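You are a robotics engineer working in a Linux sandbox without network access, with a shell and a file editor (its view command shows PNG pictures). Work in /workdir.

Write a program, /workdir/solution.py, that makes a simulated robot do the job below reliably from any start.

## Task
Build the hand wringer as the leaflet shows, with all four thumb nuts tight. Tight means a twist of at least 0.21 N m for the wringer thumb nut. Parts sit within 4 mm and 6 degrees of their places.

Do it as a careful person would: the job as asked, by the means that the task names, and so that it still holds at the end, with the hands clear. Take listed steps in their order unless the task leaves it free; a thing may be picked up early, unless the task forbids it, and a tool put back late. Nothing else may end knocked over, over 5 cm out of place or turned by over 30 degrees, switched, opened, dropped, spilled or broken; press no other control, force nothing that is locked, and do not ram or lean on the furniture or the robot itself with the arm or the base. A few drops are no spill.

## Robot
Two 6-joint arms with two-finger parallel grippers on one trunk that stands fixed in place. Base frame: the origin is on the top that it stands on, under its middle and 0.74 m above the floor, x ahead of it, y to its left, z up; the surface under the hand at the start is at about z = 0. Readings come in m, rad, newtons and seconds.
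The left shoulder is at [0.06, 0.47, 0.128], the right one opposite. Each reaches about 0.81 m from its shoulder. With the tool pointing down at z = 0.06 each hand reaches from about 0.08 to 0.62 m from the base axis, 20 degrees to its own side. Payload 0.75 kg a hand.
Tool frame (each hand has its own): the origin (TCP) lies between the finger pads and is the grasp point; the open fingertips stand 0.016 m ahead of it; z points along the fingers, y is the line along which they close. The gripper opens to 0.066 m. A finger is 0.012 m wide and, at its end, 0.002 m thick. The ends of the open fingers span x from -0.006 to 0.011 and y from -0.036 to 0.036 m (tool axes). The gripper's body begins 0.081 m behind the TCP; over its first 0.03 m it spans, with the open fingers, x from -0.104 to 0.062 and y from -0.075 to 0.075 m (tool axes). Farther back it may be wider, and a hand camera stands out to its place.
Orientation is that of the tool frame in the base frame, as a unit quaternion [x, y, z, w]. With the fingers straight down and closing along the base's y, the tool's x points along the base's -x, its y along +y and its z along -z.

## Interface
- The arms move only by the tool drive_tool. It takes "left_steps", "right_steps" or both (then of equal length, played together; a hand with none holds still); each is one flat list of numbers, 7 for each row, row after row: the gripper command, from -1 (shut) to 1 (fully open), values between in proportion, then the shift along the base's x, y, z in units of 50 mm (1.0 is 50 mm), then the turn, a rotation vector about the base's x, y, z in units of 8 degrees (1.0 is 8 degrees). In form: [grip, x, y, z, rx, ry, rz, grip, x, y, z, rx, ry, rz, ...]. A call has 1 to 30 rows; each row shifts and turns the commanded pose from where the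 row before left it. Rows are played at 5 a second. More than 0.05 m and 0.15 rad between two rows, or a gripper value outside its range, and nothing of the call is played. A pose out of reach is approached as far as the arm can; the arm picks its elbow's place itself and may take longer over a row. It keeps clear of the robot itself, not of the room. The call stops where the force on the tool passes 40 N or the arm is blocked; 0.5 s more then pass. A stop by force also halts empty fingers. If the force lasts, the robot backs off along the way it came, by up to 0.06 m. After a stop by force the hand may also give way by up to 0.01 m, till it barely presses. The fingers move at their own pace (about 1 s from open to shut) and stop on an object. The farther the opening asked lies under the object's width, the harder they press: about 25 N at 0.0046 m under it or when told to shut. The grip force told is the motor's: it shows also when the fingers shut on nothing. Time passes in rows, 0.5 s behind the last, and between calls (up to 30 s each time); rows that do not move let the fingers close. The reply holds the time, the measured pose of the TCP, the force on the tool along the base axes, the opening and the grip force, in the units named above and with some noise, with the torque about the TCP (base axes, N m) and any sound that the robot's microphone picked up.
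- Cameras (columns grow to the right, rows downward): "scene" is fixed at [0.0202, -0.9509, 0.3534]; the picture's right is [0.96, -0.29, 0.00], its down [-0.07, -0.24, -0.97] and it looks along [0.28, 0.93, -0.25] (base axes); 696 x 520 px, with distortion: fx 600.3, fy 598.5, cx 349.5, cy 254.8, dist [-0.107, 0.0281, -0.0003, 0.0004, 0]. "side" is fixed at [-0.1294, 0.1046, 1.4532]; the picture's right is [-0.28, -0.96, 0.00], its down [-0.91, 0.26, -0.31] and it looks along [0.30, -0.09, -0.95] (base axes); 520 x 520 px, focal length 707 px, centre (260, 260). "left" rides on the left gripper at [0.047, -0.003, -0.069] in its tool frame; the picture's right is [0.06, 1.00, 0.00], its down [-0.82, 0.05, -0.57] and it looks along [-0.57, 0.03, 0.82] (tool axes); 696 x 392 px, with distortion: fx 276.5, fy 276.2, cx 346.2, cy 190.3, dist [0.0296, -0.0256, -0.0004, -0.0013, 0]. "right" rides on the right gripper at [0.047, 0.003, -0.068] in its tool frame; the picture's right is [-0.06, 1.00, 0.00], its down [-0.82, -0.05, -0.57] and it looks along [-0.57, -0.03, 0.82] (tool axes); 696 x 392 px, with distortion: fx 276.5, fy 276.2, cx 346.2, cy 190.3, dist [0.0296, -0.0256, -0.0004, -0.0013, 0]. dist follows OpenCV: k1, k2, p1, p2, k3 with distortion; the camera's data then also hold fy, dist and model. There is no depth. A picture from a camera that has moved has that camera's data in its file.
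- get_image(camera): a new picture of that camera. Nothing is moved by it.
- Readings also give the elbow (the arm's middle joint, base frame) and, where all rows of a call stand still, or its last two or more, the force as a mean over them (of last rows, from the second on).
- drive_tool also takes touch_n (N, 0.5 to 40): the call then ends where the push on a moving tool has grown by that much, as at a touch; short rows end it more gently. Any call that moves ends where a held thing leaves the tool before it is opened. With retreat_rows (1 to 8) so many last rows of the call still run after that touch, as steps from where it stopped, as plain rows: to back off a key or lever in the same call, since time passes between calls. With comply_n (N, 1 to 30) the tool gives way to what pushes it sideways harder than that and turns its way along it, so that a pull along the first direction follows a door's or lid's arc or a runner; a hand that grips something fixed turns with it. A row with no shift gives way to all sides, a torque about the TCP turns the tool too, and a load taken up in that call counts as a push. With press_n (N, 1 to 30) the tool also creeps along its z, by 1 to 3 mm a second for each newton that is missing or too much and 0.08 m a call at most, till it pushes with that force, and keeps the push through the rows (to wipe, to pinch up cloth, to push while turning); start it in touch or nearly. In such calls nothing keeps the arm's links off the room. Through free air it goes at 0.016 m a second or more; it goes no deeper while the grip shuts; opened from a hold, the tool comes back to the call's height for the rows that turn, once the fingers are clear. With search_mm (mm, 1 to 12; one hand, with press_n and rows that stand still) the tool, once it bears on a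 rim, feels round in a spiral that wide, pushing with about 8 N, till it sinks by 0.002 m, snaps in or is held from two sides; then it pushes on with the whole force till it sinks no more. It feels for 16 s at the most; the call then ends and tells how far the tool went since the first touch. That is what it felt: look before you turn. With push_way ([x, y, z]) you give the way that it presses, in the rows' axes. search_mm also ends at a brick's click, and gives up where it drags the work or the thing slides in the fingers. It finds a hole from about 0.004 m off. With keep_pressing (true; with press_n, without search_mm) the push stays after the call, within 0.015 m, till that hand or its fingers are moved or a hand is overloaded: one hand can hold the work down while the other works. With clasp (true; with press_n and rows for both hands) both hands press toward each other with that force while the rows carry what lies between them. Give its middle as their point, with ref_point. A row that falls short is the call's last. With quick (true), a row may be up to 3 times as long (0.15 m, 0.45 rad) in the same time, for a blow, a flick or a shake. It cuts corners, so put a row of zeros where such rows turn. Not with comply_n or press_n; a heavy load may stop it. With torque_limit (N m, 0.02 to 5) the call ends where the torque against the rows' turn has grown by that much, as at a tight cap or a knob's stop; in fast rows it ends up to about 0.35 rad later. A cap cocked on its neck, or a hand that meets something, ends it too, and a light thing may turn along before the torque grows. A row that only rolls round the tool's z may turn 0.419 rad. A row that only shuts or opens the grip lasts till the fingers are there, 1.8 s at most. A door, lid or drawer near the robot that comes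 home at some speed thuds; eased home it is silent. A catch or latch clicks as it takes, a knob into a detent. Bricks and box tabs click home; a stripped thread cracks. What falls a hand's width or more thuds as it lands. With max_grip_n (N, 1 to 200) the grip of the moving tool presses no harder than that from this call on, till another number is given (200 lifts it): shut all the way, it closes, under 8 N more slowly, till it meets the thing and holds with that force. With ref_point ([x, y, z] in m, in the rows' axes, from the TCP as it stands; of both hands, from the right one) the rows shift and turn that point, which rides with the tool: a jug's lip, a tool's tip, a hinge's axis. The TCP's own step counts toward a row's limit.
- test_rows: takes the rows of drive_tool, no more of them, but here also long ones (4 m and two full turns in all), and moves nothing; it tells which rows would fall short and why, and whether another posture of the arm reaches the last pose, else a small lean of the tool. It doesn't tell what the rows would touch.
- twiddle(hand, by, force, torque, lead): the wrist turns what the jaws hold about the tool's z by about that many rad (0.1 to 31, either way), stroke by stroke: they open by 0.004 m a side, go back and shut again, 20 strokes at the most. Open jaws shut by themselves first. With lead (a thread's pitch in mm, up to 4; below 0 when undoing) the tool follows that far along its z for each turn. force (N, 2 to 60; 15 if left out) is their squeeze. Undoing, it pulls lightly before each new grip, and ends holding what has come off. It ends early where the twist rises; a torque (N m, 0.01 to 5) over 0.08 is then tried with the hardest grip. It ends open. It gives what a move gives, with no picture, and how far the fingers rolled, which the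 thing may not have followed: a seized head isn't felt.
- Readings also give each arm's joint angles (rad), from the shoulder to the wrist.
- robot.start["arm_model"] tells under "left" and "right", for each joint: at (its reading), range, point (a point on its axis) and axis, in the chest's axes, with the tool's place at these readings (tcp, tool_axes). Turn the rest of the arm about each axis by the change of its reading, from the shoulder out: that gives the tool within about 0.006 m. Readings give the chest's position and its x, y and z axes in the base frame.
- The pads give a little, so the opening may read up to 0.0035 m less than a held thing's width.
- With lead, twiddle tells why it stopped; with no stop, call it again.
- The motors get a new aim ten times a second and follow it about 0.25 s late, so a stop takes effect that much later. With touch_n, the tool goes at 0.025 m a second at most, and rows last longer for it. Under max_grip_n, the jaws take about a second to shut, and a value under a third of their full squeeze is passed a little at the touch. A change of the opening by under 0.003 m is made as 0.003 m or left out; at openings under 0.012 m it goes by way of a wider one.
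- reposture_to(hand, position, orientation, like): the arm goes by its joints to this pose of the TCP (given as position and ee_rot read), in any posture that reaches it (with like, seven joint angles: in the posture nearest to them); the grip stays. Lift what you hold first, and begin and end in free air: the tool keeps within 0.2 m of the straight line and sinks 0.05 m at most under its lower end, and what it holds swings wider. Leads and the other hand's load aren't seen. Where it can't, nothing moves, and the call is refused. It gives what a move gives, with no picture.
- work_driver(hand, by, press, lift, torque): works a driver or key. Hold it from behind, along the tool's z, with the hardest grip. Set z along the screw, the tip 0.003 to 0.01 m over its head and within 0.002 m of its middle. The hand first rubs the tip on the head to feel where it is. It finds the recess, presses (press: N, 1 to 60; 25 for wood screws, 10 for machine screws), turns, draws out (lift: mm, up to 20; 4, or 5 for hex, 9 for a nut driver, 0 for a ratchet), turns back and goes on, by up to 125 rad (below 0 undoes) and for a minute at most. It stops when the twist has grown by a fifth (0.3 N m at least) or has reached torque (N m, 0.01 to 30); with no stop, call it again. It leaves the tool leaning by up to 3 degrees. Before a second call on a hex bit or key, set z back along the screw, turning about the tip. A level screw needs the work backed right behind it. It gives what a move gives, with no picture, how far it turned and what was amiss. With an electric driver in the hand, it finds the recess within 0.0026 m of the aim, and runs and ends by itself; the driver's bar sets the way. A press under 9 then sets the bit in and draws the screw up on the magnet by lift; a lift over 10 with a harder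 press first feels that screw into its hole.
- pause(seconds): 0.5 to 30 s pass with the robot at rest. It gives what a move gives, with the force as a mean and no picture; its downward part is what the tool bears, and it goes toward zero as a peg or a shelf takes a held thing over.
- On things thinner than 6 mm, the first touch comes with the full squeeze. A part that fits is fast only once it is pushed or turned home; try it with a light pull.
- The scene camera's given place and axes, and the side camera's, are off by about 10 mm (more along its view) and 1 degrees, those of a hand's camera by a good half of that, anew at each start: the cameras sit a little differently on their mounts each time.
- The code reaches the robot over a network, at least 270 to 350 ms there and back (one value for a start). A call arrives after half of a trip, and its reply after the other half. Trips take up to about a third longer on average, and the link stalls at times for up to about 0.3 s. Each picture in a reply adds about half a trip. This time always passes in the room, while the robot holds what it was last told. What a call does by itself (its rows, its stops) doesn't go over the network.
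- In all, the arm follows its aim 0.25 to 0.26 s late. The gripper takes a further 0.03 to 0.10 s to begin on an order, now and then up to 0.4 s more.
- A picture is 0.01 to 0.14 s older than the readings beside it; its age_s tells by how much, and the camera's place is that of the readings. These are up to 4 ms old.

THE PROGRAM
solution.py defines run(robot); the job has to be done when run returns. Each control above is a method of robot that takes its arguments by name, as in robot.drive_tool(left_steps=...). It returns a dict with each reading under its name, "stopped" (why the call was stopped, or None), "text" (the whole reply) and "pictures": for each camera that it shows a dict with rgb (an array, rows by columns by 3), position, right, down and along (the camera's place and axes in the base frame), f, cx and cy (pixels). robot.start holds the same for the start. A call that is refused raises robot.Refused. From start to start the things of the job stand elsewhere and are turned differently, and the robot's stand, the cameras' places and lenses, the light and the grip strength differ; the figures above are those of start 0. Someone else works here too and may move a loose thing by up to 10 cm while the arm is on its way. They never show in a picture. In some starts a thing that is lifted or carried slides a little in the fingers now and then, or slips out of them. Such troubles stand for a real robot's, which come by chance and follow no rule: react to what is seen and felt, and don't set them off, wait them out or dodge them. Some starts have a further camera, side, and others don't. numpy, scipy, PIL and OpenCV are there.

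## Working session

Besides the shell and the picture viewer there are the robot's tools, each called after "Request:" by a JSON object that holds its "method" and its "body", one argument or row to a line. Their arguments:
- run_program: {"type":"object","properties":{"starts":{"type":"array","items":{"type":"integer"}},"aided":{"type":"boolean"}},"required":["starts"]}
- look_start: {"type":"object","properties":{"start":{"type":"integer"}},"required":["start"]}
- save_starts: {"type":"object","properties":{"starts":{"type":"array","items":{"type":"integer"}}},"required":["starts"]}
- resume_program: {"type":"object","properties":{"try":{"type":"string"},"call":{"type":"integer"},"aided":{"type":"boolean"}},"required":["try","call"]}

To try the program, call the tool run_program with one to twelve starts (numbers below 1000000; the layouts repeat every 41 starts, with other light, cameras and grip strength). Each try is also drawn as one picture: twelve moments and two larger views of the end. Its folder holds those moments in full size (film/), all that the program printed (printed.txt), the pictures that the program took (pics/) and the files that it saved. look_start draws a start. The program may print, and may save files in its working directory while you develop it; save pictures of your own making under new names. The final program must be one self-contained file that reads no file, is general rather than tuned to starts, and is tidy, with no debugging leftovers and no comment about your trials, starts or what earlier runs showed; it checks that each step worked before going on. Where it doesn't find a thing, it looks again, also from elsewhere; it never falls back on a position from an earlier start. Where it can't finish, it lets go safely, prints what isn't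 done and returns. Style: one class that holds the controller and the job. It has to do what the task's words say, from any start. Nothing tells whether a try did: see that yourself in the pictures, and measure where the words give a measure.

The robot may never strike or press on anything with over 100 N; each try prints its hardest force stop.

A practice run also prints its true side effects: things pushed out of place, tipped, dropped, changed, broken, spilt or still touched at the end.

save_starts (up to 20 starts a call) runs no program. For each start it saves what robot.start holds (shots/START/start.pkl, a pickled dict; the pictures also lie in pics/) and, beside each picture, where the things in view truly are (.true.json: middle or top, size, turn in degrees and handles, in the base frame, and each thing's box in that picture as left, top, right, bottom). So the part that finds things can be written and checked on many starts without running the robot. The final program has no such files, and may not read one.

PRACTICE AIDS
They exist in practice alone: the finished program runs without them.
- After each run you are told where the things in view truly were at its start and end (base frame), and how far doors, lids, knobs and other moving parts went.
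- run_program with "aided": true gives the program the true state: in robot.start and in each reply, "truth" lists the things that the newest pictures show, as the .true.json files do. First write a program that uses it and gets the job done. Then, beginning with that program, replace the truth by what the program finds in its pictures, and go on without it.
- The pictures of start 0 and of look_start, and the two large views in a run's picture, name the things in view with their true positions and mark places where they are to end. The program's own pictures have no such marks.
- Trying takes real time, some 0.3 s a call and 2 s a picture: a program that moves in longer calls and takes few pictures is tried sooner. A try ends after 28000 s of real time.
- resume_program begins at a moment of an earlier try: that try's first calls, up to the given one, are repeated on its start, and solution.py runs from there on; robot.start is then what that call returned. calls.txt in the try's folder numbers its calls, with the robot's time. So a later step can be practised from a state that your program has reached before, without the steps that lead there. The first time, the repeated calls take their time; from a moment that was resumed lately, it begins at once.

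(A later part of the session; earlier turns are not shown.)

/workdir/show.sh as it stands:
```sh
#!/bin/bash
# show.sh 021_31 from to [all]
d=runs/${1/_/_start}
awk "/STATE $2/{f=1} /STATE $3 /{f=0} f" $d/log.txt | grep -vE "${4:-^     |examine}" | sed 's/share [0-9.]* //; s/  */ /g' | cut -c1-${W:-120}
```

```bash
cd /workdir && sed -n 1,480p src/y_job.py
```

```text
# ---------------------------------------------------------------- the job

FRICTION = np.array([5, 2, 7, 2.3, 2, 4.5]) * 1e-3
LOAD_FRICTION = np.array([0, 1.7, 0, 0, 0, 0]) * 1e-3
SAG = np.array([0, 3, 3, 12, 12, 0]) * 1e-3
FREE_PACE, CARRY_PACE, NEAR_PACE, TOUCH_PACE = 36 * MM, 24 * MM, 10 * MM, 3 * MM
SURVEY_SPOTS = [(-0.14, 0.29), (0.02, 0.29), (-0.2, 0.08), (-0.14, 0.42), (-0.24, -0.08), (-0.1, -0.12), (0.03, -0.25),
                (-0.11, -0.28), (-0.25, -0.25), (-0.2, -0.42), (-0.06, -0.45), (0.07, -0.42)]
SEARCH_ORDER = (DRIVE_ROLLER, PRESSURE_ROLLER, YOKE, PAN, BUFFER, NUT, SHORT_BLOCK, TALL_BLOCK)
CLOSE_LOOKS = [(0.3, -0.2), (-0.15, 0.25), (0.65, 0.2), (0.1, -0.65)]
RELAY_COST = 2.5
AIM_OFFSETS = np.array([(0, 0, 0), (1, 1, 0), (-1, -1, 0), (1, -1, 0), (-1, 1, 0)]) * 1.4 * MM
FREE_RUN, LAST_RUN = 28.0, 18.0
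SNUG_TORQUE, TIGHT_TORQUE, FIRM_TORQUE = 0.2, 0.22, 0.33


class Setback(Exception):
    """A step did not work out and has to be done again."""


class Stopped(Setback):
    """A move ended before its goal."""


class Twisted(Stopped):
    """A turn ended because the torque against it had grown as far as allowed."""


class OutOfReach(Setback):
    """There is no grasp that takes a part nearer to its place."""


class Wringer:
    def __init__(self, robot):
        self.robot = robot
        self.arms = [make_arm(robot.start, hand) for hand in ('left', 'right')]
        self.station, self.base, self.parts, self.last_seen = None, None, [], {}
        self.may_have_shifted, self.is_just_located, self.shunned, self.misses = False, True, [], Counter()
        self.read(robot.start)
        for arm in self.arms:
            arm.window = make_view(robot.start['pictures'][arm.hand])
            arm.window.stated, arm.window.reading = arm.window.pose, arm.read
            arm.stated = inverse(arm.read) @ arm.window.stated
            self.set_mount(arm, arm.stated.copy())
            arm.errors, arm.drag, arm.held, arm.opening = np.zeros(18), np.zeros(6), None, FULL_OPENING
            arm.mat = np.array([0.1, 0.2, 5.0])
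            arm.command, arm.is_unsure = self.command_for(arm, arm.joints), True
            arm.home = joints_for(arm, frame((0.26, 0.43 * arm.side, 0.3), np.diag([-1.0, 1, -1])))[0]

    # ------------------------------------------------------------ driving the arms

    def read(self, reply):
        for arm in self.arms:
            axes = Rotation.from_quat(reply[arm.hand + '_ee_rot']).as_matrix()
            arm.read = frame(arm.bias + reply[arm.hand + '_position'], axes)
            arm.joints, arm.width = joints_for(arm, arm.read)[0], reply[arm.hand + '_width']
        return reply

    @staticmethod
    def command_for(arm, joints):
        """The pose to command so that the soft joints come to rest at these angles, given the way they last moved."""
        torques = gravity_torques(arm, joints, arm.held.part.kind.mass if arm.held else 0)
        return linkage(arm, joints + arm.drag * (FRICTION + LOAD_FRICTION * abs(torques)) - SAG * torques).tool

    def drive(self, arm, rows, **options):
        grip = 2 * min(arm.opening / FULL_OPENING, 1) - 1
        steps = [float(value) for row in rows for value in (grip, *row[:3] / 0.05, *np.degrees(row[3:]) / 8)]
        try:
            return self.read(self.robot.drive_tool(**{arm.hand + '_steps': steps}, **options))
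        except self.robot.Refused as refusal:
            return {'stopped': f'refused ({refusal})'}

    def follow(self, arm, path, trust=0.5, opening=None, **options):
        """Drives along joint angles, a row each, after bringing the fingers to an opening if one is given.

        What is then missing corrects the belief about the commanded pose, by the share trust."""
        rows, aims, before = [], [], arm.joints
        if opening is not None:
            arm.opening, rows, aims = opening, [np.zeros(6)], [arm.command]
        for joints in path:
            arm.drag, before = np.clip(arm.drag + (joints - before) / 0.002, -1, 1), joints
            aim = self.command_for(arm, joints)
            step = step_between(arm.command, aim)
            count = int(max(np.linalg.norm(step[:3]) / 0.048, np.linalg.norm(step[3:]) / 0.148)) + 1
            rows += [step / count] * count
            aims += [nudged(arm.command, step * (k + 1) / count) for k in range(count)]
            arm.command = aim
        rows, aims = rows + [np.zeros(6)], aims + [arm.command]
        for first in range(0, len(rows), 30):
            stop = self.drive(arm, rows[first:first + 30], **options)['stopped']
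            if not stop and gap_between(arm.read, aims[first:first + 30][-1])[0] > 0.045:
                stop = 'it fell short of its way'
            if stop and 'torque grew' in stop:
                arm.command, arm.is_unsure = arm.read, True
                raise Twisted(stop)
            if stop:
                arm.command, arm.is_unsure = self.command_for(arm, arm.joints), True
                self.may_have_shifted = True
                raise Stopped(f'the {arm.hand} arm was stopped: {stop}')
        if trust:
            missing = step_between(arm.command, self.command_for(arm, arm.joints))
            arm.command, arm.is_unsure = nudged(arm.command, missing * (1 if arm.is_unsure else trust)), False

    def tool(self, arm):
        return true_tool(arm, arm.joints)

    def glide(self, arm, poses, pace=NEAR_PACE, trust=0.5, **options):
        """Moves the tool along straight lines through one or more poses."""
        corners = [self.tool(arm), *np.reshape(poses, (-1, 4, 4))]
        path, spare = readings_for(arm, np.concatenate([line_between(a, b, pace) for a, b in zip(corners, corners[1:])]))
        if spare.min() < -0.15 or abs(np.diff(np.r_[[arm.joints], path], axis=0)).max() > 0.8:
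            raise Setback(f'a straight way is out of the {arm.hand} arm\'s reach')
        self.follow(arm, path, trust, **options)

    def settle(self, arm, pose, run_up, tolerance=0.5 * MM):
        """Brings the tool exactly to a pose: by the same short run of all joints, till friction is allowed for."""
        target = readings_for(arm, pose)[0]
        run = target - readings_for(arm, shifted(pose, run_up))[0]
        start = target - np.where(run < 0, -1, 1) * np.maximum(abs(run), 0.007)
        for _ in range(4):
            self.follow(arm, [*joint_line(arm, arm.joints, start, NEAR_PACE), start,
                              *joint_line(arm, start, target, 5 * MM)], trust=0.9)
            missing = step_between(self.tool(arm), pose)
            if np.linalg.norm(missing[:2]) < tolerance and np.linalg.norm(missing[2:] * (1, 0.2, 0.2, 0.2)) < 2 * MM:
                break

    def things(self, *left_out):
        """All that is known to stand on the table."""
        things = [Record(shape=ROBOT_FEET, pose=frame())]
        if self.station is None:
            return things + [Record(shape=UNSEEN_CLUTTER, pose=frame())]
        things += [Record(shape=STATION, pose=self.base), Record(shape=FIXTURES, pose=self.station),
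                   Record(shape=LEAFLET, pose=self.station @ LEAFLET_POSE)]
        left_out += tuple(arm.held.part for arm in self.arms if arm.held)
        return things + [each for each in self.parts if all(each is not other for other in left_out)]

    def room(self, *extra):
        """What the hands have to keep clear of."""
        return make_room([*self.things(), Record(shape=WALLS, pose=frame()), *extra],
                         frame() if self.station is None else self.station, self.shunned)

    def other(self, arm):
        return self.arms[arm is self.arms[0]]

    def travel(self, arm, goals):
        """Moves through free air to the first of some sets of joint angles that there is a way to."""
        room = self.room(*arm_bodies(self.other(arm), self.other(arm).joints))
        for margin, goal in product((AMPLE, 6 * MM), goals):
            route = find_route(room, arm, hand_bodies(max(arm.width, arm.opening), arm.held), arm.joints, goal, margin)
            if route is not None:
                path = [arm.joints] + [joints for start, end in zip([arm.joints] + route, route)
                                       for joints in joint_line(arm, start, end, CARRY_PACE if arm.held else FREE_PACE)]
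                easing = [path[-1] + share * (path[-2:][0] - path[-1]) for share in (0.45, 0.15, 0)]
                return self.follow(arm, path[1:-1] + easing)
        raise Setback(f'there is no free way for the {arm.hand} arm')

    def travel_to(self, arm, pose):
        self.travel(arm, [readings_for(arm, pose)[0]])

    def make_way_for(self, arm):
        other = self.other(arm)
        if abs(other.joints - other.home)[:3].max() > 0.1:
            self.travel(other, [other.home])

    def set_opening(self, arm, opening, **options):
        arm.opening = opening
        self.drive(arm, [np.zeros(6)] * 2, **options)

    # ------------------------------------------------------------ looking

    def snap(self, arm):
        view = make_view(self.robot.get_image(camera=arm.hand)['pictures'][arm.hand])
        view.arm, view.stated, view.reading, view.width = arm, view.pose, arm.read, arm.width
        arm.joints = self.located(view).joints
        return view

    @staticmethod
    def located(view):
        """The view, with its camera where the arm's calibration puts it and without the fingers."""
        view.joints = joints_for(view.arm, view.stated @ inverse(view.arm.stated))[0]
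        tool = true_tool(view.arm, view.joints)
        view.pose = tool @ camera_mount(view.arm, view.arm.errors)
        mask_fingers(view, tool, view.width)
        return view

    @staticmethod
    def set_mount(arm, mount):
        """Notes where the camera sits on the tool, and with that its window between the open fingers."""
        arm.mount = arm.window.pose = mount
        mask_fingers(arm.window, frame(), FULL_OPENING)

    def look_at(self, arm, points, distance, direction=-Z):
        room, bodies = self.room(), hand_bodies(FULL_OPENING)
        self.travel(arm, islice((joints for joints in viewpoints(arm, points, distance, np.array(direction, float))
                                 if clearance(room, bodies, true_tool(arm, joints)) >= AMPLE), 3))
        if arm.opening < FULL_OPENING:
            self.set_opening(arm, FULL_OPENING)
        return self.snap(arm)

    def find_station(self):
        arm = self.arms[1]
        self.make_way_for(arm)
        for x, y in product((0.4, 0.28), (0, -0.15, 0.15)):
            view = self.look_at(arm, patch_around((x, y, 0.05), 0.12), 0.36, (0, 0.5, -1))
            pose, score = search_station(view, frame((x, y, MAT_TOP)), 0.2)
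            if score > 0.6:
                return pose
        raise Setback('the base of the wringer is nowhere to be seen')

    def calibrate_hands(self):
        """Finds the station, and from it how the hands and their cameras truly lie."""
        station, views = self.find_station(), []
        for arm in self.arms[::-1]:
            self.make_way_for(arm)
            own = [self.look_at(arm, carry(station, STATION.corners), distance, (ahead, -across * arm.side, -1))
                   for distance, ahead, across in ((0.28, 0, 0.4), (0.28, 0.7, 0.2), (0.42, 0.7, 1.1), (0.4, -0.1, 1.3),
                                                   (0.26, 0, 0.9))]
            arm.stated[:3, 3], arm.bias = find_bias([arm.window, *own])
            self.set_mount(arm, find_camera_mount(own, arm.stated, FULL_OPENING))
            views += own
        fits = [fit_station(view, search_station(self.located(view), station, 0.04)[0]) for view in views]
        for _ in range(3):
            best = {arm.hand: max(fit.support for view, fit in zip(views, fits) if view.arm is arm) for arm in self.arms}
            sightings = [make_sighting(view.arm, view, fit) for view, fit in zip(views, fits)
                         if fit.support > 0.85 * best[view.arm.hand]]
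            station = calibrate(self.arms, sightings, station)
            fits = [fit_station(self.located(view), station) for view in views]
        self.station = self.base = station
        for arm in self.arms:
            arm.mat = mat_tints([view for view in views if view.arm is arm], station)
        self.last_seen = {kind.name: (station @ kind.cradle)[:3, 3] for kind in LEAFLET_ORDER if kind.is_roller}

    def locate_base(self):
        """Looks whether the wringer's base, which stands loose on the mat, has been shifted with all that is on it."""
        arm = max(self.arms, key=lambda each: abs(each.joints - each.home)[:3].max())
        self.make_way_for(arm)
        view = self.look_at(arm, carry(self.base, STATION.corners), 0.3, (0.5, -0.4 * arm.side, -1))
        shape, nuts = self.built()
        stayed, moved = fit_pose(view, shape, self.base, firmness(0.7, 0.25), nuts, 5), fit_standing(view, shape, self.base, nuts)
        level = frame((*moved.pose[:2, 3], MAT_TOP), yawed(heading(moved.pose[:, 0])))
        shift, turned = gap_between(self.base, level)
        if moved.support > max(stayed.support, 0.4) and (shift > 2.5 * MM or turned > 1):
            for part in self.fitted():
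                part.pose = level @ inverse(self.base) @ part.pose
            self.base = level
        self.is_just_located = max(moved.support, stayed.support) > 0.4

    def built(self):
        """The shape of the wringer as far as it is built, and apart from it the nuts, whose height changes."""
        parts = [Record(shape=part.shape, pose=inverse(self.base) @ part.pose) for part in self.fitted() if part.kind is not NUT]
        return joined(STATION, parts), [part for part in self.fitted() if part.kind is NUT]

    # ------------------------------------------------------------ keeping track of the loose parts

    def loose(self, kind):
        return [part for part in self.parts if part.kind is kind and not part.is_fitted]

    def fitted(self):
        return [part for part in self.parts if part.is_fitted]

    def stack(self):
        """The wringer's base and the parts that are fitted on it."""
        return [Record(shape=STATION, pose=self.base), *self.fitted()]

    def missing(self, kind):
        return len(kind.places) - sum(part.kind is kind for part in self.parts)

    def forget(self, part):
        self.parts = [each for each in self.parts if each is not part]
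        self.last_seen[part.kind.name] = grounded(self.station, part.shape, part.pose)[:3, 3]

    def examine(self, view, part, reach):
        """Finds a loose part again within reach of where it was; forgets it if it is not there."""
        things = self.things(part)
        covers = covers_of(view, things, part.pose, radius_of(part.shape))
        fit = fit_lying(view, part.kind, self.station, part.pose, covers, 8)
        if reach or fit.rating < SURE:
            rival = search_part(view, part.kind, self.station, part.pose[:3, 3], reach or 0.01, things)
            is_other = any(overlap(part.shape, rival.pose, each.pose) for each in self.loose(part.kind) if each is not part)
            fit = rival if rival.rating > fit.rating + 0.04 and not is_other else fit
        if is_overturned(view, part.kind, fit.pose):
            fit = fit_lying(view, NUT, self.station, grounded(self.station, NUT.shape, fit.pose @ NUT_OVERTURNED), covers)
        if fit.rating < DOUBTFUL - 0.05:
            self.misses[part.kind.name] += 1
            self.forget(part)
            return False
        part.pose = aligned(part.kind, fit.pose, part.pose)
        return True

    def confirm(self, view, part):
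        """Whether a view that shows only some of a large part bears out its pose."""
        covers = covers_of(view, self.things(part), part.pose, radius_of(part.shape))
        fit = fit_pose(view, part.shape, part.pose, firmness(1.5, 0.5), covers, 8)
        return fit.support > 0.33 and gap_between(fit.pose, part.pose)[0] < 4 * MM

    def check_parts(self, view, besides=None):
        """Brings up to date those loose parts that a view shows well."""
        for part in self.parts:
            distance = np.linalg.norm(part.pose[:3, 3] - view.pose[:3, 3])
            if not part.is_fitted and part is not besides and distance < 0.3:
                covers = covers_of(view, self.things(part), part.pose, radius_of(part.shape))
                if visible_edges(view, part.shape, part.pose, covers).share > 0.9:
                    self.examine(view, part, 0)

    def survey(self, kinds):
        """Looks over the table, first where parts were last seen, till all parts of these kinds are known."""
        views = []
        for offset in ((0, 0), (-0.06, 0.07), (0.05, -0.06), (-0.06, -0.07)):
            spots = list(carry(self.station, [(x + offset[0], y + offset[1], 0.01) for x, y in SURVEY_SPOTS]))
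            while spots:
                wanted = [kind for kind in SEARCH_ORDER if self.missing(kind) and any(kind is each for each in kinds)]
                if not wanted:
                    return
                near = self.last_seen.get(wanted[0].name, spots[0])
                spots.sort(key=lambda spot: np.linalg.norm(spot - near) + 0.3 * (spot[1] * near[1] < 0))
                batch, spots = spots[:4], spots[4:]
                for spot in sorted(batch, key=lambda spot: -spot[1]):
                    arm = self.arms[int(spot[1] < self.station[1, 3])]
                    self.make_way_for(arm)
                    views = views[-7:] + [self.look_at(arm, patch_around(spot, 0.1), 0.29)]
                    if any(offset):
                        self.check_parts(views[-1])
                for kind in SEARCH_ORDER:
                    self.collect(views[-6:], kind)

    def collect(self, views, kind):
        """Adds the missing parts of a kind that the views show; a doubtful one gets a close look first."""
        if self.missing(kind):
            for fit in hunt(views, kind, self.station, self.things(), self.missing(kind), self.last_seen.get(kind.name)):
                part = make_part(kind, fit.pose)
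                self.parts.append(part)
                if fit.rating < SURE:
                    self.examine(self.look_closely(part), part, 0.015)

    def look_closely(self, part, arm=None):
        """A near view of a part, from another side after each time that one of its kind was not made out."""
        arm = arm or self.arms[int(part.pose[1, 3] < self.station[1, 3])]
        ahead, across = CLOSE_LOOKS[self.misses[part.kind.name] % len(CLOSE_LOOKS)]
        self.make_way_for(arm)
        corners = carry(part.pose, part.shape.corners)
        return self.look_at(arm, corners, 0.13 + radius_of(part.shape), (ahead, across * arm.side, -1))

    # ------------------------------------------------------------ moving the parts

    def goals_for(self, kind, place):
        """The part's place, then poses on the mat that lead to it in one and in two more moves."""
        room = self.room()
        goal = make_goal(self.base @ place @ kind.symmetries, kind.way_in @ self.base[:3, :3].T, lean=50, is_final=True,
                         needs_top_view=kind is BUFFER)
        for _ in range(4):
            if len(goal.poses):
                yield goal
                goal = relay_goal(self.arms, room, kind, self.station, goal)

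    def choose(self, parts, goals):
        """The best way to bring one of some parts to the nearest goal that any of them can get to."""
        room, best = self.room(), Record(cost=np.inf)
        for moves, goal in enumerate(goals):
            for part, arm in product(parts, self.arms):
                plan = plan_transfer(arm, room, part, goal)
                plan.cost += RELAY_COST * moves
                best = min(best, plan, key=lambda each: each.cost)
            if best.cost < RELAY_COST * (moves + 2):
                break
        return best

    @contextmanager
    def working_at(self, tool):
        """Notes a pose of the tool as one to shun if what is done there goes wrong."""
        try:
            yield
        except Setback:
            self.shunned.append(tool)
            raise

    def pick(self, plan):
        arm, part, kind = plan.arm, plan.part, plan.part.kind
        self.make_way_for(arm)
        before = part.pose
        if kind.is_large and not self.examine(self.look_closely(part, arm), part, 0.02):
            raise Setback(f'the {kind.name} is no longer where it was')
        arm.opening = min(plan.width + 2 * PICK_GAP, FULL_OPENING)
        self.travel_to(arm, backed_off(part.pose @ plan.grasp, PICK_BACK))
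        view = self.snap(arm)
        if not (self.confirm(view, part) if kind.is_large else self.examine(view, part, 0.02)):
            raise Setback(f'the {kind.name} is no longer where it was')
        self.check_parts(view, part)
        tool, (shift, turned) = part.pose @ plan.grasp, gap_between(before, part.pose)
        is_blocked = crowding(self.room(), tool, arm.opening, [], PICK_BACK / 2, part.leeway + MM) == np.inf
        if shift > 12 * MM or turned > 15 or is_blocked:
            raise Setback(f'the {kind.name} lies otherwise than it seemed')
        self.settle(arm, backed_off(tool, 12 * MM), -14 * MM * tool[:3, 2], 1 * MM)
        self.glide(arm, tool, 4 * MM, trust=0)
        if gap_between(self.tool(arm), tool)[0] > 6.5 * MM:
            self.glide(arm, backed_off(tool, PICK_BACK))
            raise Setback(f'the fingers did not get round the {kind.name}')
        self.grip(arm, part, inverse(plan.grasp), plan.width)
        self.glide(arm, arm.held.way_up)
        self.check_grip(arm)
        arm.held.is_askew, arm.held.first = self.has_slid(arm.held, 6.5 * MM), arm.held.pose

    def grip(self, arm, part, meant, width):
        """Shuts the fingers on a part. They centre it and square it up; otherwise it stays as it lay."""
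        self.set_opening(arm, 0, max_grip_n=part.kind.squeeze)
        lying = step_between(meant, inverse(self.tool(arm)) @ part.pose)
        arm.held = Record(part=part, shape=part.shape, pose=nudged(meant, lying * (1, 0, 1, 0, 1, 0)), first=meant, width=width,
                          least_width=np.clip(width - 9 * MM, 1 * MM, 9 * MM), taken_at=self.tool(arm))
        arm.held.way_up = way_up(arm, self.room(), self.tool(arm), is_under(self.stack(), self.station, part))
        if not -5 * MM < arm.width - width < 3 * MM:
            raise Setback(f'the fingers did not close on the {part.kind.name} as they should')

    def is_holding(self, arm):
        """Whether the fingers shut on their part, not on nothing or on a rod."""
        self.set_opening(arm, 0)
        return arm.width > arm.held.least_width

    @staticmethod
    def has_slid(held, limit):
        """Whether a soft part has slid or swung in the fingers so far that its pose there cannot be trusted."""
        slid, swung = gap_between(held.first, held.pose)
        return held.part.kind.squash > 0 and (slid > limit or swung > 12)

    def check_grip(self, arm):
        """Measures how the part sits in the fingers; gives the view."""
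        held, kind, view = arm.held, arm.held.part.kind, self.snap(arm)
        fit = fit_held(view, kind, self.tool(arm), held.pose, [Record(shape=STATION, pose=self.base)])
        if fit.support < (0.25 if kind.is_large else 0.4) or arm.width < 1 * MM:
            raise Setback(f'the {kind.name} is not in the fingers as it should be')
        held.pose = aligned(kind, inverse(self.tool(arm)) @ fit.pose, held.pose)
        if is_overturned(view, kind, fit.pose):
            held.pose = held.pose @ NUT_OVERTURNED
            raise Setback(f'the {kind.name} is the other way up')
        return view

    def deliver(self, arm, goals):
        """Brings the held part to the nearest goal that its grip allows; tells whether that was its place."""
        room, grasp = self.room(), Record(pose=inverse(arm.held.pose), width=arm.width + 2 * MM)
        best = (np.inf, None, None)
        for moves, goal in enumerate(goals):
            if goal.is_final and arm.held.is_askew:
                continue
            cost, index = make_approach(arm, room, goal, [grasp], 2.5 * MM).best_with(0)
            best = min(best, (cost + RELAY_COST * moves, goal, goal.poses[index]), key=lambda each: each[0])
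            if best[0] < RELAY_COST * (moves + 2):
                break
        cost, goal, target = best
        if cost == np.inf:
            raise Setback(f'the {arm.held.part.kind.name} cannot be put anywhere with this grip')
        with self.working_at(self.tool_for(arm, target)):
            (self.seat if goal.is_final else self.put_down)(arm, target, goal.way)
        return goal.is_final

    def tool_for(self, arm, pose):
        return pose @ inverse(arm.held.pose)

    def let_go(self, arm, way=()):
        """Opens the fingers a little and draws the hand back, or out along a way; the part is noted where it was let go."""
        part, tool = arm.held.part, self.tool(arm)
        part.pose = tool @ arm.held.pose
        self.set_opening(arm, min(arm.width + 2 * PLACE_GAP + 2 * MM, FULL_OPENING), max_grip_n=200)
        arm.held = None
        self.glide(arm, [shifted(tool, offset) for offset in way[::-1]] or backed_off(tool, PLACE_BACK), 8 * MM)
        return part

    def put_down(self, arm, target, way):
        self.travel_to(arm, self.tool_for(arm, shifted(target, way[0])))
        self.check_grip(arm)
        self.settle(arm, self.tool_for(arm, shifted(target, 7 * MM * Z)), 14 * MM * Z, 2 * MM)
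        self.bring(arm, shifted(target, -1 * MM * Z), TOUCH_PACE, trust=0)
        self.leave(arm)

    def leave(self, arm):
        """Lets go of a loose part and looks how it lies; it is forgotten if it is not there."""
        part = self.let_go(arm)
        part.pose = grounded(self.station, part.shape, part.pose)
        self.examine(self.look_closely(part, arm) if part.kind.is_large else self.snap(arm), part, 0.015)

    def base_in(self, view, shape, covers, least_support=0.28):
        """The pose of the wringer's base as a view has it, which allows for what is left of that hand's errors.
```

```bash
cd /workdir && sed -n 480,1000p src/y_job.py
```

```text
        A view that shows too little of the base will only do right after it has been located."""
        fit = fit_pose(view, shape, self.base, firmness(2, 0.25), covers, 5)
        is_known, self.is_just_located = self.is_just_located, False
        if fit.support < least_support and not is_known:
            self.may_have_shifted = True
            raise Setback('the base of the wringer does not show where it was')
        return self.base if fit.support < least_support else fit.pose

    def take_aim(self, arm, hover):
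        """Holds the part near a pose, where the camera sees past it; the base's pose as it is seen from there."""
        tool, room, bodies = self.tool_for(arm, hover), self.room(), hand_bodies(arm.width, arm.held)
        poses = [pose for pose in sighting_poses(arm, tool, self.base, self.fitted(), hover[:3, 3] - 0.02 * Z)
                 if readings_for(arm, pose)[1] > 0 and clearance(room, bodies, pose) > 8 * MM]
        self.travel(arm, [readings_for(arm, pose)[0] for pose in poses[:3] + [tool]])
        view = self.check_grip(arm)
        return self.base_in(view, STATION, self.fitted() + placed_on(self.tool(arm), [arm.held]))

    def bring(self, arm, poses, pace=NEAR_PACE, trust=0.5):
        self.glide(arm, self.tool_for(arm, poses), pace, trust)

    def line_up(self, arm, place, way):
        """Brings the held part just over its place; gives that place as this hand finds it."""
        target = self.take_aim(arm, shifted(place, way[0])) @ inverse(self.base) @ place
        spare = readings_for(arm, self.tool_for(arm, shifted(target, np.r_[way, [0 * Z]])))[1].min()
        if spare < -0.08 or self.has_slid(arm.held, 5 * MM):
            raise Setback(f'the {arm.held.part.kind.name} has shifted too far in the fingers')
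        self.travel_to(arm, self.tool_for(arm, shifted(target, way[0])))
        if arm.held.part.kind.ledge:
            self.bring(arm, shifted(target, way))
        self.settle(arm, self.tool_for(arm, shifted(target, way[-1])), 12 * MM * Z)
        return target

    def seat(self, arm, place, way):
        """Lowers the held part into its place, and starts afresh where it catches or does not sit right."""
        part = arm.held.part
        for reach in (3.5 * MM, 5 * MM, 6 * MM):
            target = self.line_up(arm, place, way)
            try:
                is_down = self.tip_in(arm, target, reach) if part.kind.ledge else self.slip_on(arm, target, way[-1][2])
            except Setback:
                if self.is_holding(arm):
                    self.lift_off(arm, target, way)
                    raise
                is_down = True
            if is_down and self.release(arm, place, target, way):
                return
            self.lift_off(arm, target, way)
        self.may_have_shifted = True
        raise Setback(f'the {part.kind.name} does not go into its place')

    def lift_off(self, arm, target, way):
        """Takes the held part back out along its way in, without turning it."""
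        self.glide(arm, shifted(self.tool(arm), way[::-1] - Z * (self.tool(arm) @ arm.held.pose - target)[2, 3]), 7 * MM)

    def release(self, arm, place, target, way):
        """Lets go of a part in its place and tells whether it sits right; if not, it is gripped again or counts as lost."""
        held, part = arm.held, arm.held.part
        holding_at = self.tool(arm) if arm.width > held.least_width else None
        try:
            self.let_go(arm, way)
            part.pose, part.is_fitted = place, True
            if not self.is_in_place(arm, part):
                self.take_back(arm, held, holding_at, target, way)
        except Setback:
            self.forget(part)
            raise
        return part.is_fitted

    def take_back(self, arm, held, tool, target, way):
        """Grips a part again that does not sit right: at the height where it is seen to hang, or else where it was held."""
        kind, offset = held.part.kind, self.offset_in(self.snap(arm), held.part, way[-1][2])
        if offset is not None:
            held.pose, tool = held.first, shifted(target, offset[2] * Z) @ inverse(held.first)
        if tool is not None:
            held.part.is_fitted, arm.opening = False, min(held.width + 2 * PLACE_GAP, FULL_OPENING)
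            self.travel_to(arm, shifted(tool, way[0]))
            self.glide(arm, shifted(tool, np.r_[way, [0 * Z]]), 5 * MM, trust=0)
            self.set_opening(arm, 0, max_grip_n=kind.squeeze)
            arm.held = held
            if self.is_holding(arm):
                return
            self.let_go(arm, way)
        raise Setback(f'the {kind.name} has not stayed in its place')

    def offset_in(self, view, part, highest=0):
        """How far from its place a view shows a part, which may have caught up to some height; None if it is not there."""
        view.pose = self.base @ inverse(self.base_in(view, STATION, self.fitted(), 0)) @ view.pose
        poses = shifted(part.pose, np.arange(0, highest + MM, 4 * MM)[:, None] * Z)
        fit = fit_mounted(view, part.kind, poses, [each for each in self.stack() if each is not part])
        return None if fit is None else (fit.pose - part.pose)[:3, 3]

    def shows_in_place(self, view, part):
        offset = self.offset_in(view, part)
        return offset is not None and np.linalg.norm(offset) < 3.8 * MM

    def is_in_place(self, arm, part):
        """Looks whether a part that has been let go sits where it belongs, if need be from a second side."""
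        return (not part.kind.is_large and self.shows_in_place(self.snap(arm), part)
                or self.shows_in_place(self.look_closely(part, arm), part))

    def has_slid_in(self, kind, place):
        """Looks whether a part that was lost over its place has got into it by itself."""
        part = make_part(kind, self.base @ place)
        is_near = np.linalg.norm((self.last_seen.get(kind.name, Z) - part.pose[:3, 3])[:2]) < 0.03
        part.is_fitted = is_near and self.shows_in_place(self.look_closely(part), part)
        if part.is_fitted:
            self.parts.append(part)
        return part.is_fitted

    def heights(self, arm, pose):
        """How far the corners of the held part lie above where a pose would have them."""
        held, now = arm.held, self.tool(arm) @ arm.held.pose
        return (carry(now, held.shape.corners) - carry(aligned(held.part.kind, pose, now), held.shape.corners))[:, 2]

    def feel_about(self, arm, pose):
        """Rubs the held part round in a small spiral, so that it finds its way over the rods or between the rails."""
        angles = np.arange(1, 25) * np.pi / 4
        spiral = np.c_[np.cos(angles), np.sin(angles), 0 * angles] * np.linspace(1, 3.5, 24)[:, None] * MM
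        self.follow(arm, readings_for(arm, shifted(self.tool_for(arm, pose), np.r_[spiral, [0 * Z]]))[0], trust=0)

    def tip_in(self, arm, target, reach):
        """Gets a part between the pedestals: one end first, which is slid home against its side, then the other."""
        def ways(side):
            steps = [np.r_[0, side * y * reach, ledge + z * MM, np.radians(side * slant), 0, 0]
                     for y, z, slant in ((1, 7, 3), (1, 0, 3), (-1, -0.5, 3), (-0.85, -5, 0), (0, -7, 0))]
            return self.tool_for(arm, np.array([nudged(target, step) for step in steps]))

        room, bodies, ledge = self.room(), hand_bodies(arm.width), arm.held.part.kind.ledge
        freer = max(ways(1), ways(-1), key=lambda tools: min(clearance(room, bodies, each) for each in tools))
        self.glide(arm, freer, 2 * MM, trust=0)
        for level in np.linspace(ledge - 7 * MM, -1.5 * MM, int(ledge / 0.03) + 2)[1:]:
            self.bring(arm, shifted(target, level * Z), 5 * MM, trust=0)
            if level < 0 and arm.held.part.kind is PAN and self.heights(arm, target).mean() > 1 * MM:
                self.feel_about(arm, shifted(target, level * Z))
            self.check_grip(arm)
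            if self.heights(arm, shifted(target, max(level, 0) * Z)).max() > 5.5 * MM + ledge / 12:
                return False
            if level > 0:
                self.settle(arm, self.tool_for(arm, shifted(target, 7 * MM * Z)), 9 * MM * Z, 1 * MM)
        return True

    def sinks_to(self, arm, pose, pace, slack=6.5 * MM):
        """Lowers the held part to a pose; tells whether the hand has followed, if need be after feeling about."""
        self.bring(arm, pose, pace, trust=0)
        if self.heights(arm, pose).mean() > 5.5 * MM and not arm.held.part.kind.squash:
            self.feel_about(arm, pose)
        return self.heights(arm, pose).mean() < slack

    def goes_along(self, arm, pose, slack):
        """The same, and whether the part has then gone along with the hand."""
        if not self.sinks_to(arm, pose, TOUCH_PACE, slack - 0.5 * MM):
            return False
        self.check_grip(arm)
        return self.heights(arm, pose).max() < slack and not self.has_slid(arm.held, 5 * MM)

    def enter(self, arm, over):
        """Gets the rods under the held part into its bores, if need be by trying a little to each side; gives how deep.

        A soft part may slide in the fingers when it catches, so it has to go along till the rod is right through it."""
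        stages = np.array([(16, 7), (23, 8), (33, 10)] if arm.held.part.kind.squash else [(16, 7)]) * MM
        for offset in AIM_OFFSETS:
            if offset.any():
                self.lift_off(arm, over, np.array([4 * MM * Z]))
                self.check_grip(arm)
                if self.has_slid(arm.held, 5 * MM):
                    break
                self.settle(arm, self.tool_for(arm, shifted(over, offset)), 8 * MM * Z)
            if all(self.goes_along(arm, shifted(over, offset - depth * Z), slack) for depth, slack in stages):
                return stages[-1, 0]
        return 0

    def slip_on(self, arm, target, height):
        """Lowers the held part over the rods in stages and presses it down; tells whether it may be let go.

        A bearing block keeps to the outer side of its play, so as to pass the roller's shoulder.
        A soft part that binds on its rod slides the rest of the way once it is no longer squeezed."""
        kind, depth = arm.held.part.kind, self.enter(arm, shifted(target, height * Z))
        if not depth:
            return False
        outward = 1.3 * MM * Y * np.sign((target - self.base)[1, 3]) * (kind is TALL_BLOCK or kind is SHORT_BLOCK)
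        levels = np.linspace(height - depth, (0 if kind.squash else -3) * MM, int(height / 0.026) + 2)[1:]
        is_down = all(self.sinks_to(arm, shifted(target, outward + level * Z), 5 * MM) for level in levels)
        if kind.squash or not is_down:
            return bool(kind.squash)
        self.check_grip(arm)
        return self.heights(arm, target).mean() < 4 * MM

    def transfer(self, parts, goals):
        """Moves one of some parts toward a goal; tells whether it is then in its place."""
        planned, goals = tee(goals)
        plan = self.choose(parts, planned)
        if plan.cost == np.inf:
            raise OutOfReach(f'no hand can get at a {parts[0].kind.name}')
        with self.working_at(plan.part.pose @ plan.grasp):
            self.pick(plan)
        return self.deliver(plan.arm, goals)

    def advance(self, parts, goals):
        """The same, or else something that makes it possible next time."""
        try:
            return self.transfer(parts, goals)
        except OutOfReach as setback:
            self.note(setback)
            self.make_room_for(min(parts, key=lambda part: part.leeway))

    def places_aside(self, part):
        """The goals for a part that is in the way: poses on the open mat from which it can get to its place."""
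        return islice(self.goals_for(part.kind, part.kind.places[-1]), 1, None)

    def make_room_for(self, part):
        """Looks again at a part that no hand can get at; moves a neighbour away, or else allows tighter grasps."""
        if self.examine(self.look_closely(part), part, 0.02):
            gaps = [(distance_to(each.shape, carry(inverse(each.pose) @ part.pose, part.shape.corners)).min(), index)
                    for index, each in enumerate(self.parts) if not each.is_fitted and each is not part]
            neighbours = [self.parts[index] for gap, index in sorted(gaps) if gap < 0.07]
            part.leeway = min(part.leeway + 1.5 * MM, 4.5 * MM)
            for each in neighbours:
                if self.picking_cost(each) < np.inf:
                    return self.transfer([each], self.places_aside(each))

    def picking_cost(self, part, *extra):
        return min(picking_cost(arm, self.room(*extra), part) for arm in self.arms)

    def clear_the_wheel(self):
        """Moves away those parts that could not be got at or lifted once the drive roller's wheel hangs over them."""
        wheel = Record(shape=DRIVE_ROLLER.shape, pose=self.base @ DRIVE_ROLLER.places[0])
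        for _ in range(6):
            self.attempt(self.survey, LEAFLET_ORDER)
            near = [part for part in self.parts if gap_between(part.pose, shifted(wheel.pose, -0.13 * Y))[0] < 0.13]
            shut_in = [part for part in near if not part.is_fitted
                       and (is_under([wheel], self.station, part) or self.picking_cost(part, wheel) > 1.8)]
            if not shut_in:
                return
            part = min(shut_in, key=self.picking_cost)
            self.attempt(self.advance, [part], self.places_aside(part))

    def install(self, kind, place):
        """Gets a part of this kind into a place, by way of the mat where one move will not do."""
        def step(tries):
            if tries and self.missing(kind) and self.has_slid_in(kind, place):
                return True
            if not self.loose(kind) or tries % 5 == 4:
                self.survey([kind])
            if not self.loose(kind):
                self.misses[kind.name] += 1
                vain_searches.append(tries)
                raise Setback(f'there is no {kind.name} to be seen')
            return self.advance(self.loose(kind), self.goals_for(kind, place))

        vain_searches = []
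        if not any(self.attempt(step, tries) for tries in range(24) if len(vain_searches) < len(CLOSE_LOOKS)):
            raise Setback(f'the {kind.name} could not be fitted')

    def attempt(self, action, *arguments):
        """Does something; after a setback the hands are freed and it gives None."""
        try:
            self.recover()
            return action(*arguments)
        except (Setback, ArithmeticError, ValueError) as setback:
            self.note(setback)

    def note(self, setback):
        print(setback)

    def recover(self):
        """Frees the hands after a setback: what one still holds is put back, and what it has lost is looked for afresh."""
        for arm in self.arms:
            if arm.held:
                if not self.is_holding(arm):
                    self.forget(self.let_go(arm))
                    continue
                way = [shifted(arm.held.taken_at, 1 * MM * Z)]
                if gap_between(self.tool(arm), way[0])[0] > LIFT:
                    way = [*arm.held.way_up[::-1], *way]
                    self.travel_to(arm, way[0])
                self.glide(arm, way, 5 * MM, trust=0)
                self.leave(arm)
        if self.may_have_shifted and self.base is not None:
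            self.may_have_shifted = False
            self.locate_base()

    # ------------------------------------------------------------ the thumb nuts

    @contextmanager
    def fingers_round(self, nut, level):
        """Keeps open fingers round a nut as if it were at a level; gives the arm and the joint angles of its stroke."""
        arm = self.arms[int(nut.pose[1, 3] < self.base[1, 3])]
        tools = turning_stroke(arm, make_room(self.things(nut), self.station), frame((*nut.pose[:2, 3], MAT_TOP + level * MM)))
        if len(tools) < 3:
            raise Setback('there is no room to turn a thumb nut')
        self.make_way_for(arm)
        arm.opening = NUT_OPENING
        self.travel_to(arm, shifted(tools[len(tools) // 2], LIFT * Z))
        tools = self.base_in(self.snap(arm), *self.built()) @ inverse(self.base) @ tools
        self.follow(arm, readings_for(arm, shifted(tools[len(tools) // 2::-1], LIFT * Z))[0])
        self.settle(arm, shifted(tools[0], 22 * MM * Z), 12 * MM * Z, 1 * MM)
        try:
            self.glide(arm, tools[0], 4 * MM, trust=0)
            if gap_between(self.tool(arm), tools[0])[0] > 9 * MM:
                raise Setback('the fingers did not get round a thumb nut')
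            yield arm, readings_for(arm, tools)[0]
        except Setback:
            self.may_have_shifted = True
            raise
        finally:
            self.set_opening(arm, NUT_OPENING)
            self.glide(arm, shifted(self.tool(arm), LIFT * Z))

    def wind(self, arm, stroke, torque, slowness=1):
        """Turns a nut through one stroke and goes back with open fingers, unless the twist grows to a torque; tells if it did."""
        path = np.concatenate([np.linspace(a, b, slowness + 1)[1:] for a, b in zip(stroke, stroke[1:])])
        start = true_tool(arm, stroke[0])
        if (start - self.tool(arm))[2, 3] > 1.5 * MM:
            self.glide(arm, start, trust=0)
        try:
            self.follow(arm, path, trust=0, opening=0, torque_limit=torque, max_grip_n=200)
            is_stopped = False
        except Twisted:
            self.follow(arm, [stroke[np.linalg.norm(stroke - arm.joints, axis=1).argmin()]], trust=0)
            is_stopped = True
        if not 23 * MM < arm.width < 30 * MM:
            raise Setback('the fingers did not close on a thumb nut as they should')
        if not is_stopped:
            raised = readings_for(arm, shifted(true_tool(arm, stroke[::-1]), 4 * MM * Z))[0]
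            self.follow(arm, [*raised, stroke[0]], opening=NUT_OPENING)
            if gap_between(self.tool(arm), start)[0] > 6 * MM:
                raise Setback('the fingers have strayed from a thumb nut')
        return is_stopped

    def spin_down(self, nut):
        """Runs a nut most of its way down with the fingertips, which pass over the yoke's bar and so have long strokes."""
        with self.fingers_round(nut, NUT_ABOVE_BAR) as (arm, stroke):
            while nut.turned < FREE_RUN and not self.wind(arm, stroke, SNUG_TORQUE):
                nut.turned += STROKE_STEP * (len(stroke) - 1)

    def tighten(self, nut):
        """Turns a nut with a deep grip till the twist stops the hand. It is tight if that comes at once at the next visit.

        That visit begins with a firmer pull, in which weak fingers slip."""
        with self.fingers_round(nut, NUT_TIGHT) as (arm, stroke):
            count = int(LAST_RUN / (STROKE_STEP * (len(stroke) - 1)))
            pulls = [(stroke[:8], FIRM_TORQUE, 2), (stroke[:8], TIGHT_TORQUE, 2)] * nut.is_snug + [(stroke, SNUG_TORQUE)] * count
            stopped_in = next((index for index, pull in enumerate(pulls) if self.wind(arm, *pull)), np.inf)
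        nut.pose = frame((*nut.pose[:2, 3], MAT_TOP + NUT_TIGHT * MM))
        if nut.is_snug and stopped_in < 2:
            nut.is_tight = self.is_in_place(arm, nut)
            self.may_have_shifted |= not nut.is_tight
        nut.is_snug = True

    def tighten_nuts(self):
        """Runs all four nuts down, then goes round them till each has shown that it is tight."""
        nuts = [part for part in self.fitted() if part.kind is NUT]
        for nut in nuts:
            nut.turned, nut.is_snug = 0, False
            for _ in range(2):
                if nut.turned < FREE_RUN / 2:
                    self.attempt(self.spin_down, nut)
        for _ in range(8):
            nuts.reverse()
            for nut in nuts:
                if not nut.is_tight:
                    self.attempt(self.tighten, nut)

    # ------------------------------------------------------------ the whole job

    def assemble(self):
        """Puts all parts into their places, in the leaflet's order."""
        for _ in range(3):
            if self.station is None:
                self.attempt(self.calibrate_hands)
        if self.station is None:
            raise Setback('the hands could not find their bearings')
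        self.attempt(self.survey, LEAFLET_ORDER)
        for kind in LEAFLET_ORDER:
            if kind is DRIVE_ROLLER:
                self.clear_the_wheel()
            for place in kind.places:
                self.install(kind, place)

    def stand_clear(self, arm):
        self.travel(arm, [arm.home])
        return True

    def report(self):
        undone = [f'{kind.name}: {len(kind.places) - count} not fitted' for kind in LEAFLET_ORDER
                  if (count := sum(part.kind is kind for part in self.fitted())) < len(kind.places)]
        if (count := sum(part.is_tight for part in self.parts)) < len(NUT.places):
            undone.append(f'{NUT.name}: {len(NUT.places) - count} not shown to be tight')
        print('Not done: ' + '; '.join(undone) if undone else 'The wringer is built and its four thumb nuts are tight.')

    def build(self):
        try:
            self.assemble()
            self.tighten_nuts()
        except Setback as setback:
            self.note(setback)
        for arm in sorted(self.arms, key=lambda each: -abs(each.joints - each.home)[:3].max()):
            any(self.attempt(self.stand_clear, arm) for _ in range(3))
        self.report()


def run(robot):
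    Wringer(robot).build()
```

```bash
cd /workdir && W=170 ./show.sh 035_211 drive0 tall0 | cut -c1-220 | head -70
```

```text
STATE drive0 call 84 t 232 cpu 56
 plan drive roller left cost 1.35 [329.4 292.2 50.9] up [0.02 0.02 1. ] lean 14 w40 cpu 0.1
 confirm v33 drive roller False 0.17 [0. 0. 0.] [0. 0. 0.]
 SETBACK the drive roller is no longer where it was
 plan drive roller left cost 2.19 [325.4 289.2 49.2] up [ 0.02 -0.01 1. ] lean 15 w40 cpu 0.1
 confirm v35 drive roller True 0.15 [0. 0. 0.] [0. 0. 0.]
 grip v36l 0.62 [-0. 0.3 -3.3] [-0. 0.3 -0.1] T[-2.3 -2.2 -0.5] t14
NOTE DROP drive 161
 SETBACK the left arm was stopped: dropped
NOTE base [-2.21.50.][0.0.0.4]
NOTE slidin False
 SLID v37 False T[-138.3 301.9 -30.2] t37
 found drive roller [282.7 305.4 30.3] up [ 0. -0.04 1. ]
 SETBACK no hand can get at a drive roller
NOTE makeroom drive roller
NOTE aside pressure
 plan pressure roller left cost 1.98 [244.1 286.7 51.7] up [-0.18 -0. 0.98] lean 21 w40 cpu 1.2
 confirm v45 pressure roller False 0.20 [0. 0. 0.] [0. 0. 0.]
 SETBACK the pressure roller is no longer where it was
 SETBACK no hand can get at a drive roller
NOTE makeroom drive roller
 SETBACK no hand can get at a drive roller
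NOTE makeroom drive roller
 SETBACK no hand can get at a drive roller
NOTE makeroom drive roller
 SETBACK no hand can get at a drive roller
NOTE makeroom drive roller
 SETBACK no hand can get at a drive roller
NOTE makeroom drive roller
 SETBACK no hand can get at a drive roller
NOTE makeroom drive roller
 SETBACK no hand can get at a drive roller
NOTE makeroom drive roller
 SETBACK no hand can get at a drive roller
NOTE makeroom drive roller
 SETBACK no hand can get at a drive roller
NOTE makeroom drive roller
 SETBACK no hand can get at a drive roller
NOTE makeroom drive roller
 SETBACK no hand can get at a drive roller
NOTE makeroom drive roller
 SETBACK no hand can get at a drive roller
Traceback (most recent call last):
 File "/workdir/src/y_job.py", line 681, in advance
 return self.transfer(parts, goals)
 File "/workdir/src/y_job.py", line 673, in transfer
 raise OutOfReach(f'no hand can get at a {parts[0].kind.name}')
vis.OutOfReach: no hand can get at a drive roller

During handling of the above exception, another exception occurred:

Traceback (most recent call last):
 File "solution.py", line 10, in run
 w.build(); w.save('end')
 ~~~~~~~^^
 File "/workdir/src/y_job.py", line 873, in build
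 self.assemble()
 ~~~~~~~~~~~~~^^
 File "/workdir/src/y_job.py", line 858, in assemble
 self.install(kind, place)
 ~~~~~~~~~~~~^^^^^^^^^^^^^
 File "solution.py", line 6, in install
 super().install(kind,place)
 ~~~~~~~~~~~~~~~^^^^^^^^^^^^
 File "/workdir/dev.py", line 174, in install
 def install(self,kind,place): self.current=kind; super().install(kind,place)
 File "/workdir/dev.py", line 133, in install
 self.save('%s%d'%(kind.name.split()[0],sum(p.kind is kind and p.is_fitted for p in self.parts))); self.setbacks=0; super().install(kind,place)
 File "/workdir/src/y_job.py", line 731, in install
 if not any(self.attempt(step, tries) for tries in range(24) if len(vain_searches) < len(CLOSE_LOOKS)):
```

```bash
cd /workdir && W=170 ./show.sh 035_223 drive0 tall0 | cut -c1-220 | head -60; cat /tmp/sol_drop2.py; cat show.sh
```

```text
STATE drive0 call 83 t 222 cpu 53
 plan drive roller left cost 1.48 [335.6 285.8 50.6] up [-0.07 -0. 1. ] lean 16 w40 cpu 0.1
 confirm v33 drive roller True 0.38 [0. 0. 0.] [0. 0. 0.]
 grip v34l 0.59 [-0.1 0.2 -0.8] [0. 1.2 0. ] T[-7.9 5. -0.7] t11
NOTE DROP drive 190
 SETBACK the left arm was stopped: dropped
NOTE base [0.0.0.][0.0.0.]
NOTE slidin False
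 SLID v35 False T[-85.4 272.3 -11.2] t22
 found drive roller [351.9 262.6 50.1] up [ 0.1 -0.32 0.94]
 plan drive roller left cost 2.81 [351.9 262.6 50.1] up [ 0.1 -0.32 0.94] lean 27 w40 cpu 0.1
 confirm v45 drive roller True 0.39 [0. 0. 0.] [0. 0. 0.]
 grip v46l 0.57 [ 0. 0.4 -1.5] [-0. 0.9 -0.1] T[-7.2 4.2 -0.6] t22
 grip v47l 0.53 [ 0. -0.2 2.8] [ 0. -0.8 0. ] T[-4.4 7.4 -0.8] t54
 aim v47 [ 0.1 0.3 -0.1] [ 0.1 -0.2 -0.2] lean 45 off [-1.2 -3. -7.3]
 entry [-0.5 -0.8 1.1] [-0.2 -0.2 0.3]
 grip v48l 0.58 [ 0. -0. -0.3] [0. 0.9 0. ] T[-5.2 6.6 -1. ] t55
 lowered True [-0.7 -0.8 1.1] [ 0.5 -0.7 0.3]
 inplace v49 False 0.18 [ 0.2 -0.9 0.1] [-0.1 0. -0.2] T[12.6 4.3 5.8] t169
NOTE notinplace
NOTE hangs None
 HANG v50 None T[12.6 4.3 5.8] t169
NOTE takenback
 grip v51l 0.27 [-0. -0.1 -0.1] [ 0. -0. 0.1] T[ 5.2 5.9 -10.6] t173
 aim v51 [ 0.3 1. -0.6] [ 0. -0.1 -0.1] lean 46 off [-0.6 -0.7 -2.6]
 entry [-0.5 -0.2 0.3] [ 0. 0.1 -0.3]
 grip v52l 0.43 [-0.7 0. -0.6] [-0. 6. -0.1] T[ 5. 5.8 -10.3] t176
 lowered False [ 1.2 -2.5 17.5] [ 3.6 -2. 4.1]
 grip v53l 0.45 [ 0.1 -0.7 10.8] [ 0. -0.9 0.1] T[-1.1 7.2 -2.3] t174
 aim v53 [ 0.1 0.7 -0.8] [ 0.1 -0.2 -0.1] lean 47 off [ 7.6 -2.7 -9.8]
 !! #174 stopped in row 3 (left hand): the held thing left the tool; the commanded pose is now the measured one []
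 SETBACK the left arm was stopped: stopped in row 3 (left hand): the held thing left the tool; the commanded pose is now the measured one
NOTE base [0.0.0.][0.0.0.]
NOTE slidin False
 SLID v55 False T[13.6 9.3 7.8] t41
 SETBACK there is no drive roller to be seen
NOTE slidin False
 SLID v104 False T[13.6 9.3 7.8] t41
 SETBACK there is no drive roller to be seen
NOTE slidin False
 SLID v153 False T[13.6 9.3 7.8] t41
 SETBACK there is no drive roller to be seen
NOTE slidin False
 SLID v202 False T[13.6 9.3 7.8] t41
Traceback (most recent call last):
 File "solution.py", line 10, in run
 w.build(); w.save('end')
 ~~~~~~~^^
 File "/workdir/src/y_job.py", line 873, in build
 self.assemble()
 ~~~~~~~~~~~~~^^
 File "/workdir/src/y_job.py", line 858, in assemble
 self.install(kind, place)
 ~~~~~~~~~~~~^^^^^^^^^^^^^
 File "solution.py", line 6, in install
 super().install(kind,place)
 ~~~~~~~~~~~~~~~^^^^^^^^^^^^
 File "/workdir/dev.py", line 174, in install
 def install(self,kind,place): self.current=kind; super().install(kind,place)
 File "/workdir/dev.py", line 133, in install
import sys; sys.path.insert(0,'/workdir')
from dev import *
class W(Dropper):
    def install(self,kind,place):
        if kind is SHORT_BLOCK: self.save('short0'); raise Setback('enough')
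        super().install(kind,place)
def run(robot):
    try:
        w=W(robot,(DRIVE_ROLLER,PRESSURE_ROLLER)); w.until=1900; w.limit=16
        w.build(); w.save('end')
    except Exception: log(traceback.format_exc())
#!/bin/bash
# show.sh 021_31 from to [all]
d=runs/${1/_/_start}
awk "/STATE $2/{f=1} /STATE $3 /{f=0} f" $d/log.txt | grep -vE "${4:-^     |examine}" | sed 's/share [0-9.]* //; s/  */ /g' | cut -c1-${W:-120}
```

```bash
cd /workdir && cat /tmp/p1.py | head -30; python /tmp/p1.py 035_223 0.8 45 47 48 49 50 55
```

```text
import sys; sys.path.insert(0,'/workdir')
from dev import *
run=sys.argv[1].replace('_','_start'); ims=[]
for n in map(int,sys.argv[3:]):
    v=loadview(f'runs/{run}/view{n:03d}.pkl'); im=draw(v,[],float(sys.argv[2]),1); cv2.putText(im,'%d%s'%(n,v.hand[0]),(3,16),0,.6,(0,255,255),1); ims.append(im)
k=max(1,int(1750//ims[0].shape[1])); ims+=[0*ims[0]]*(-len(ims)%k)
cv2.imwrite('/tmp/o.png',np.vstack([np.hstack(ims[i:i+k]) for i in range(0,len(ims),k)]))
```

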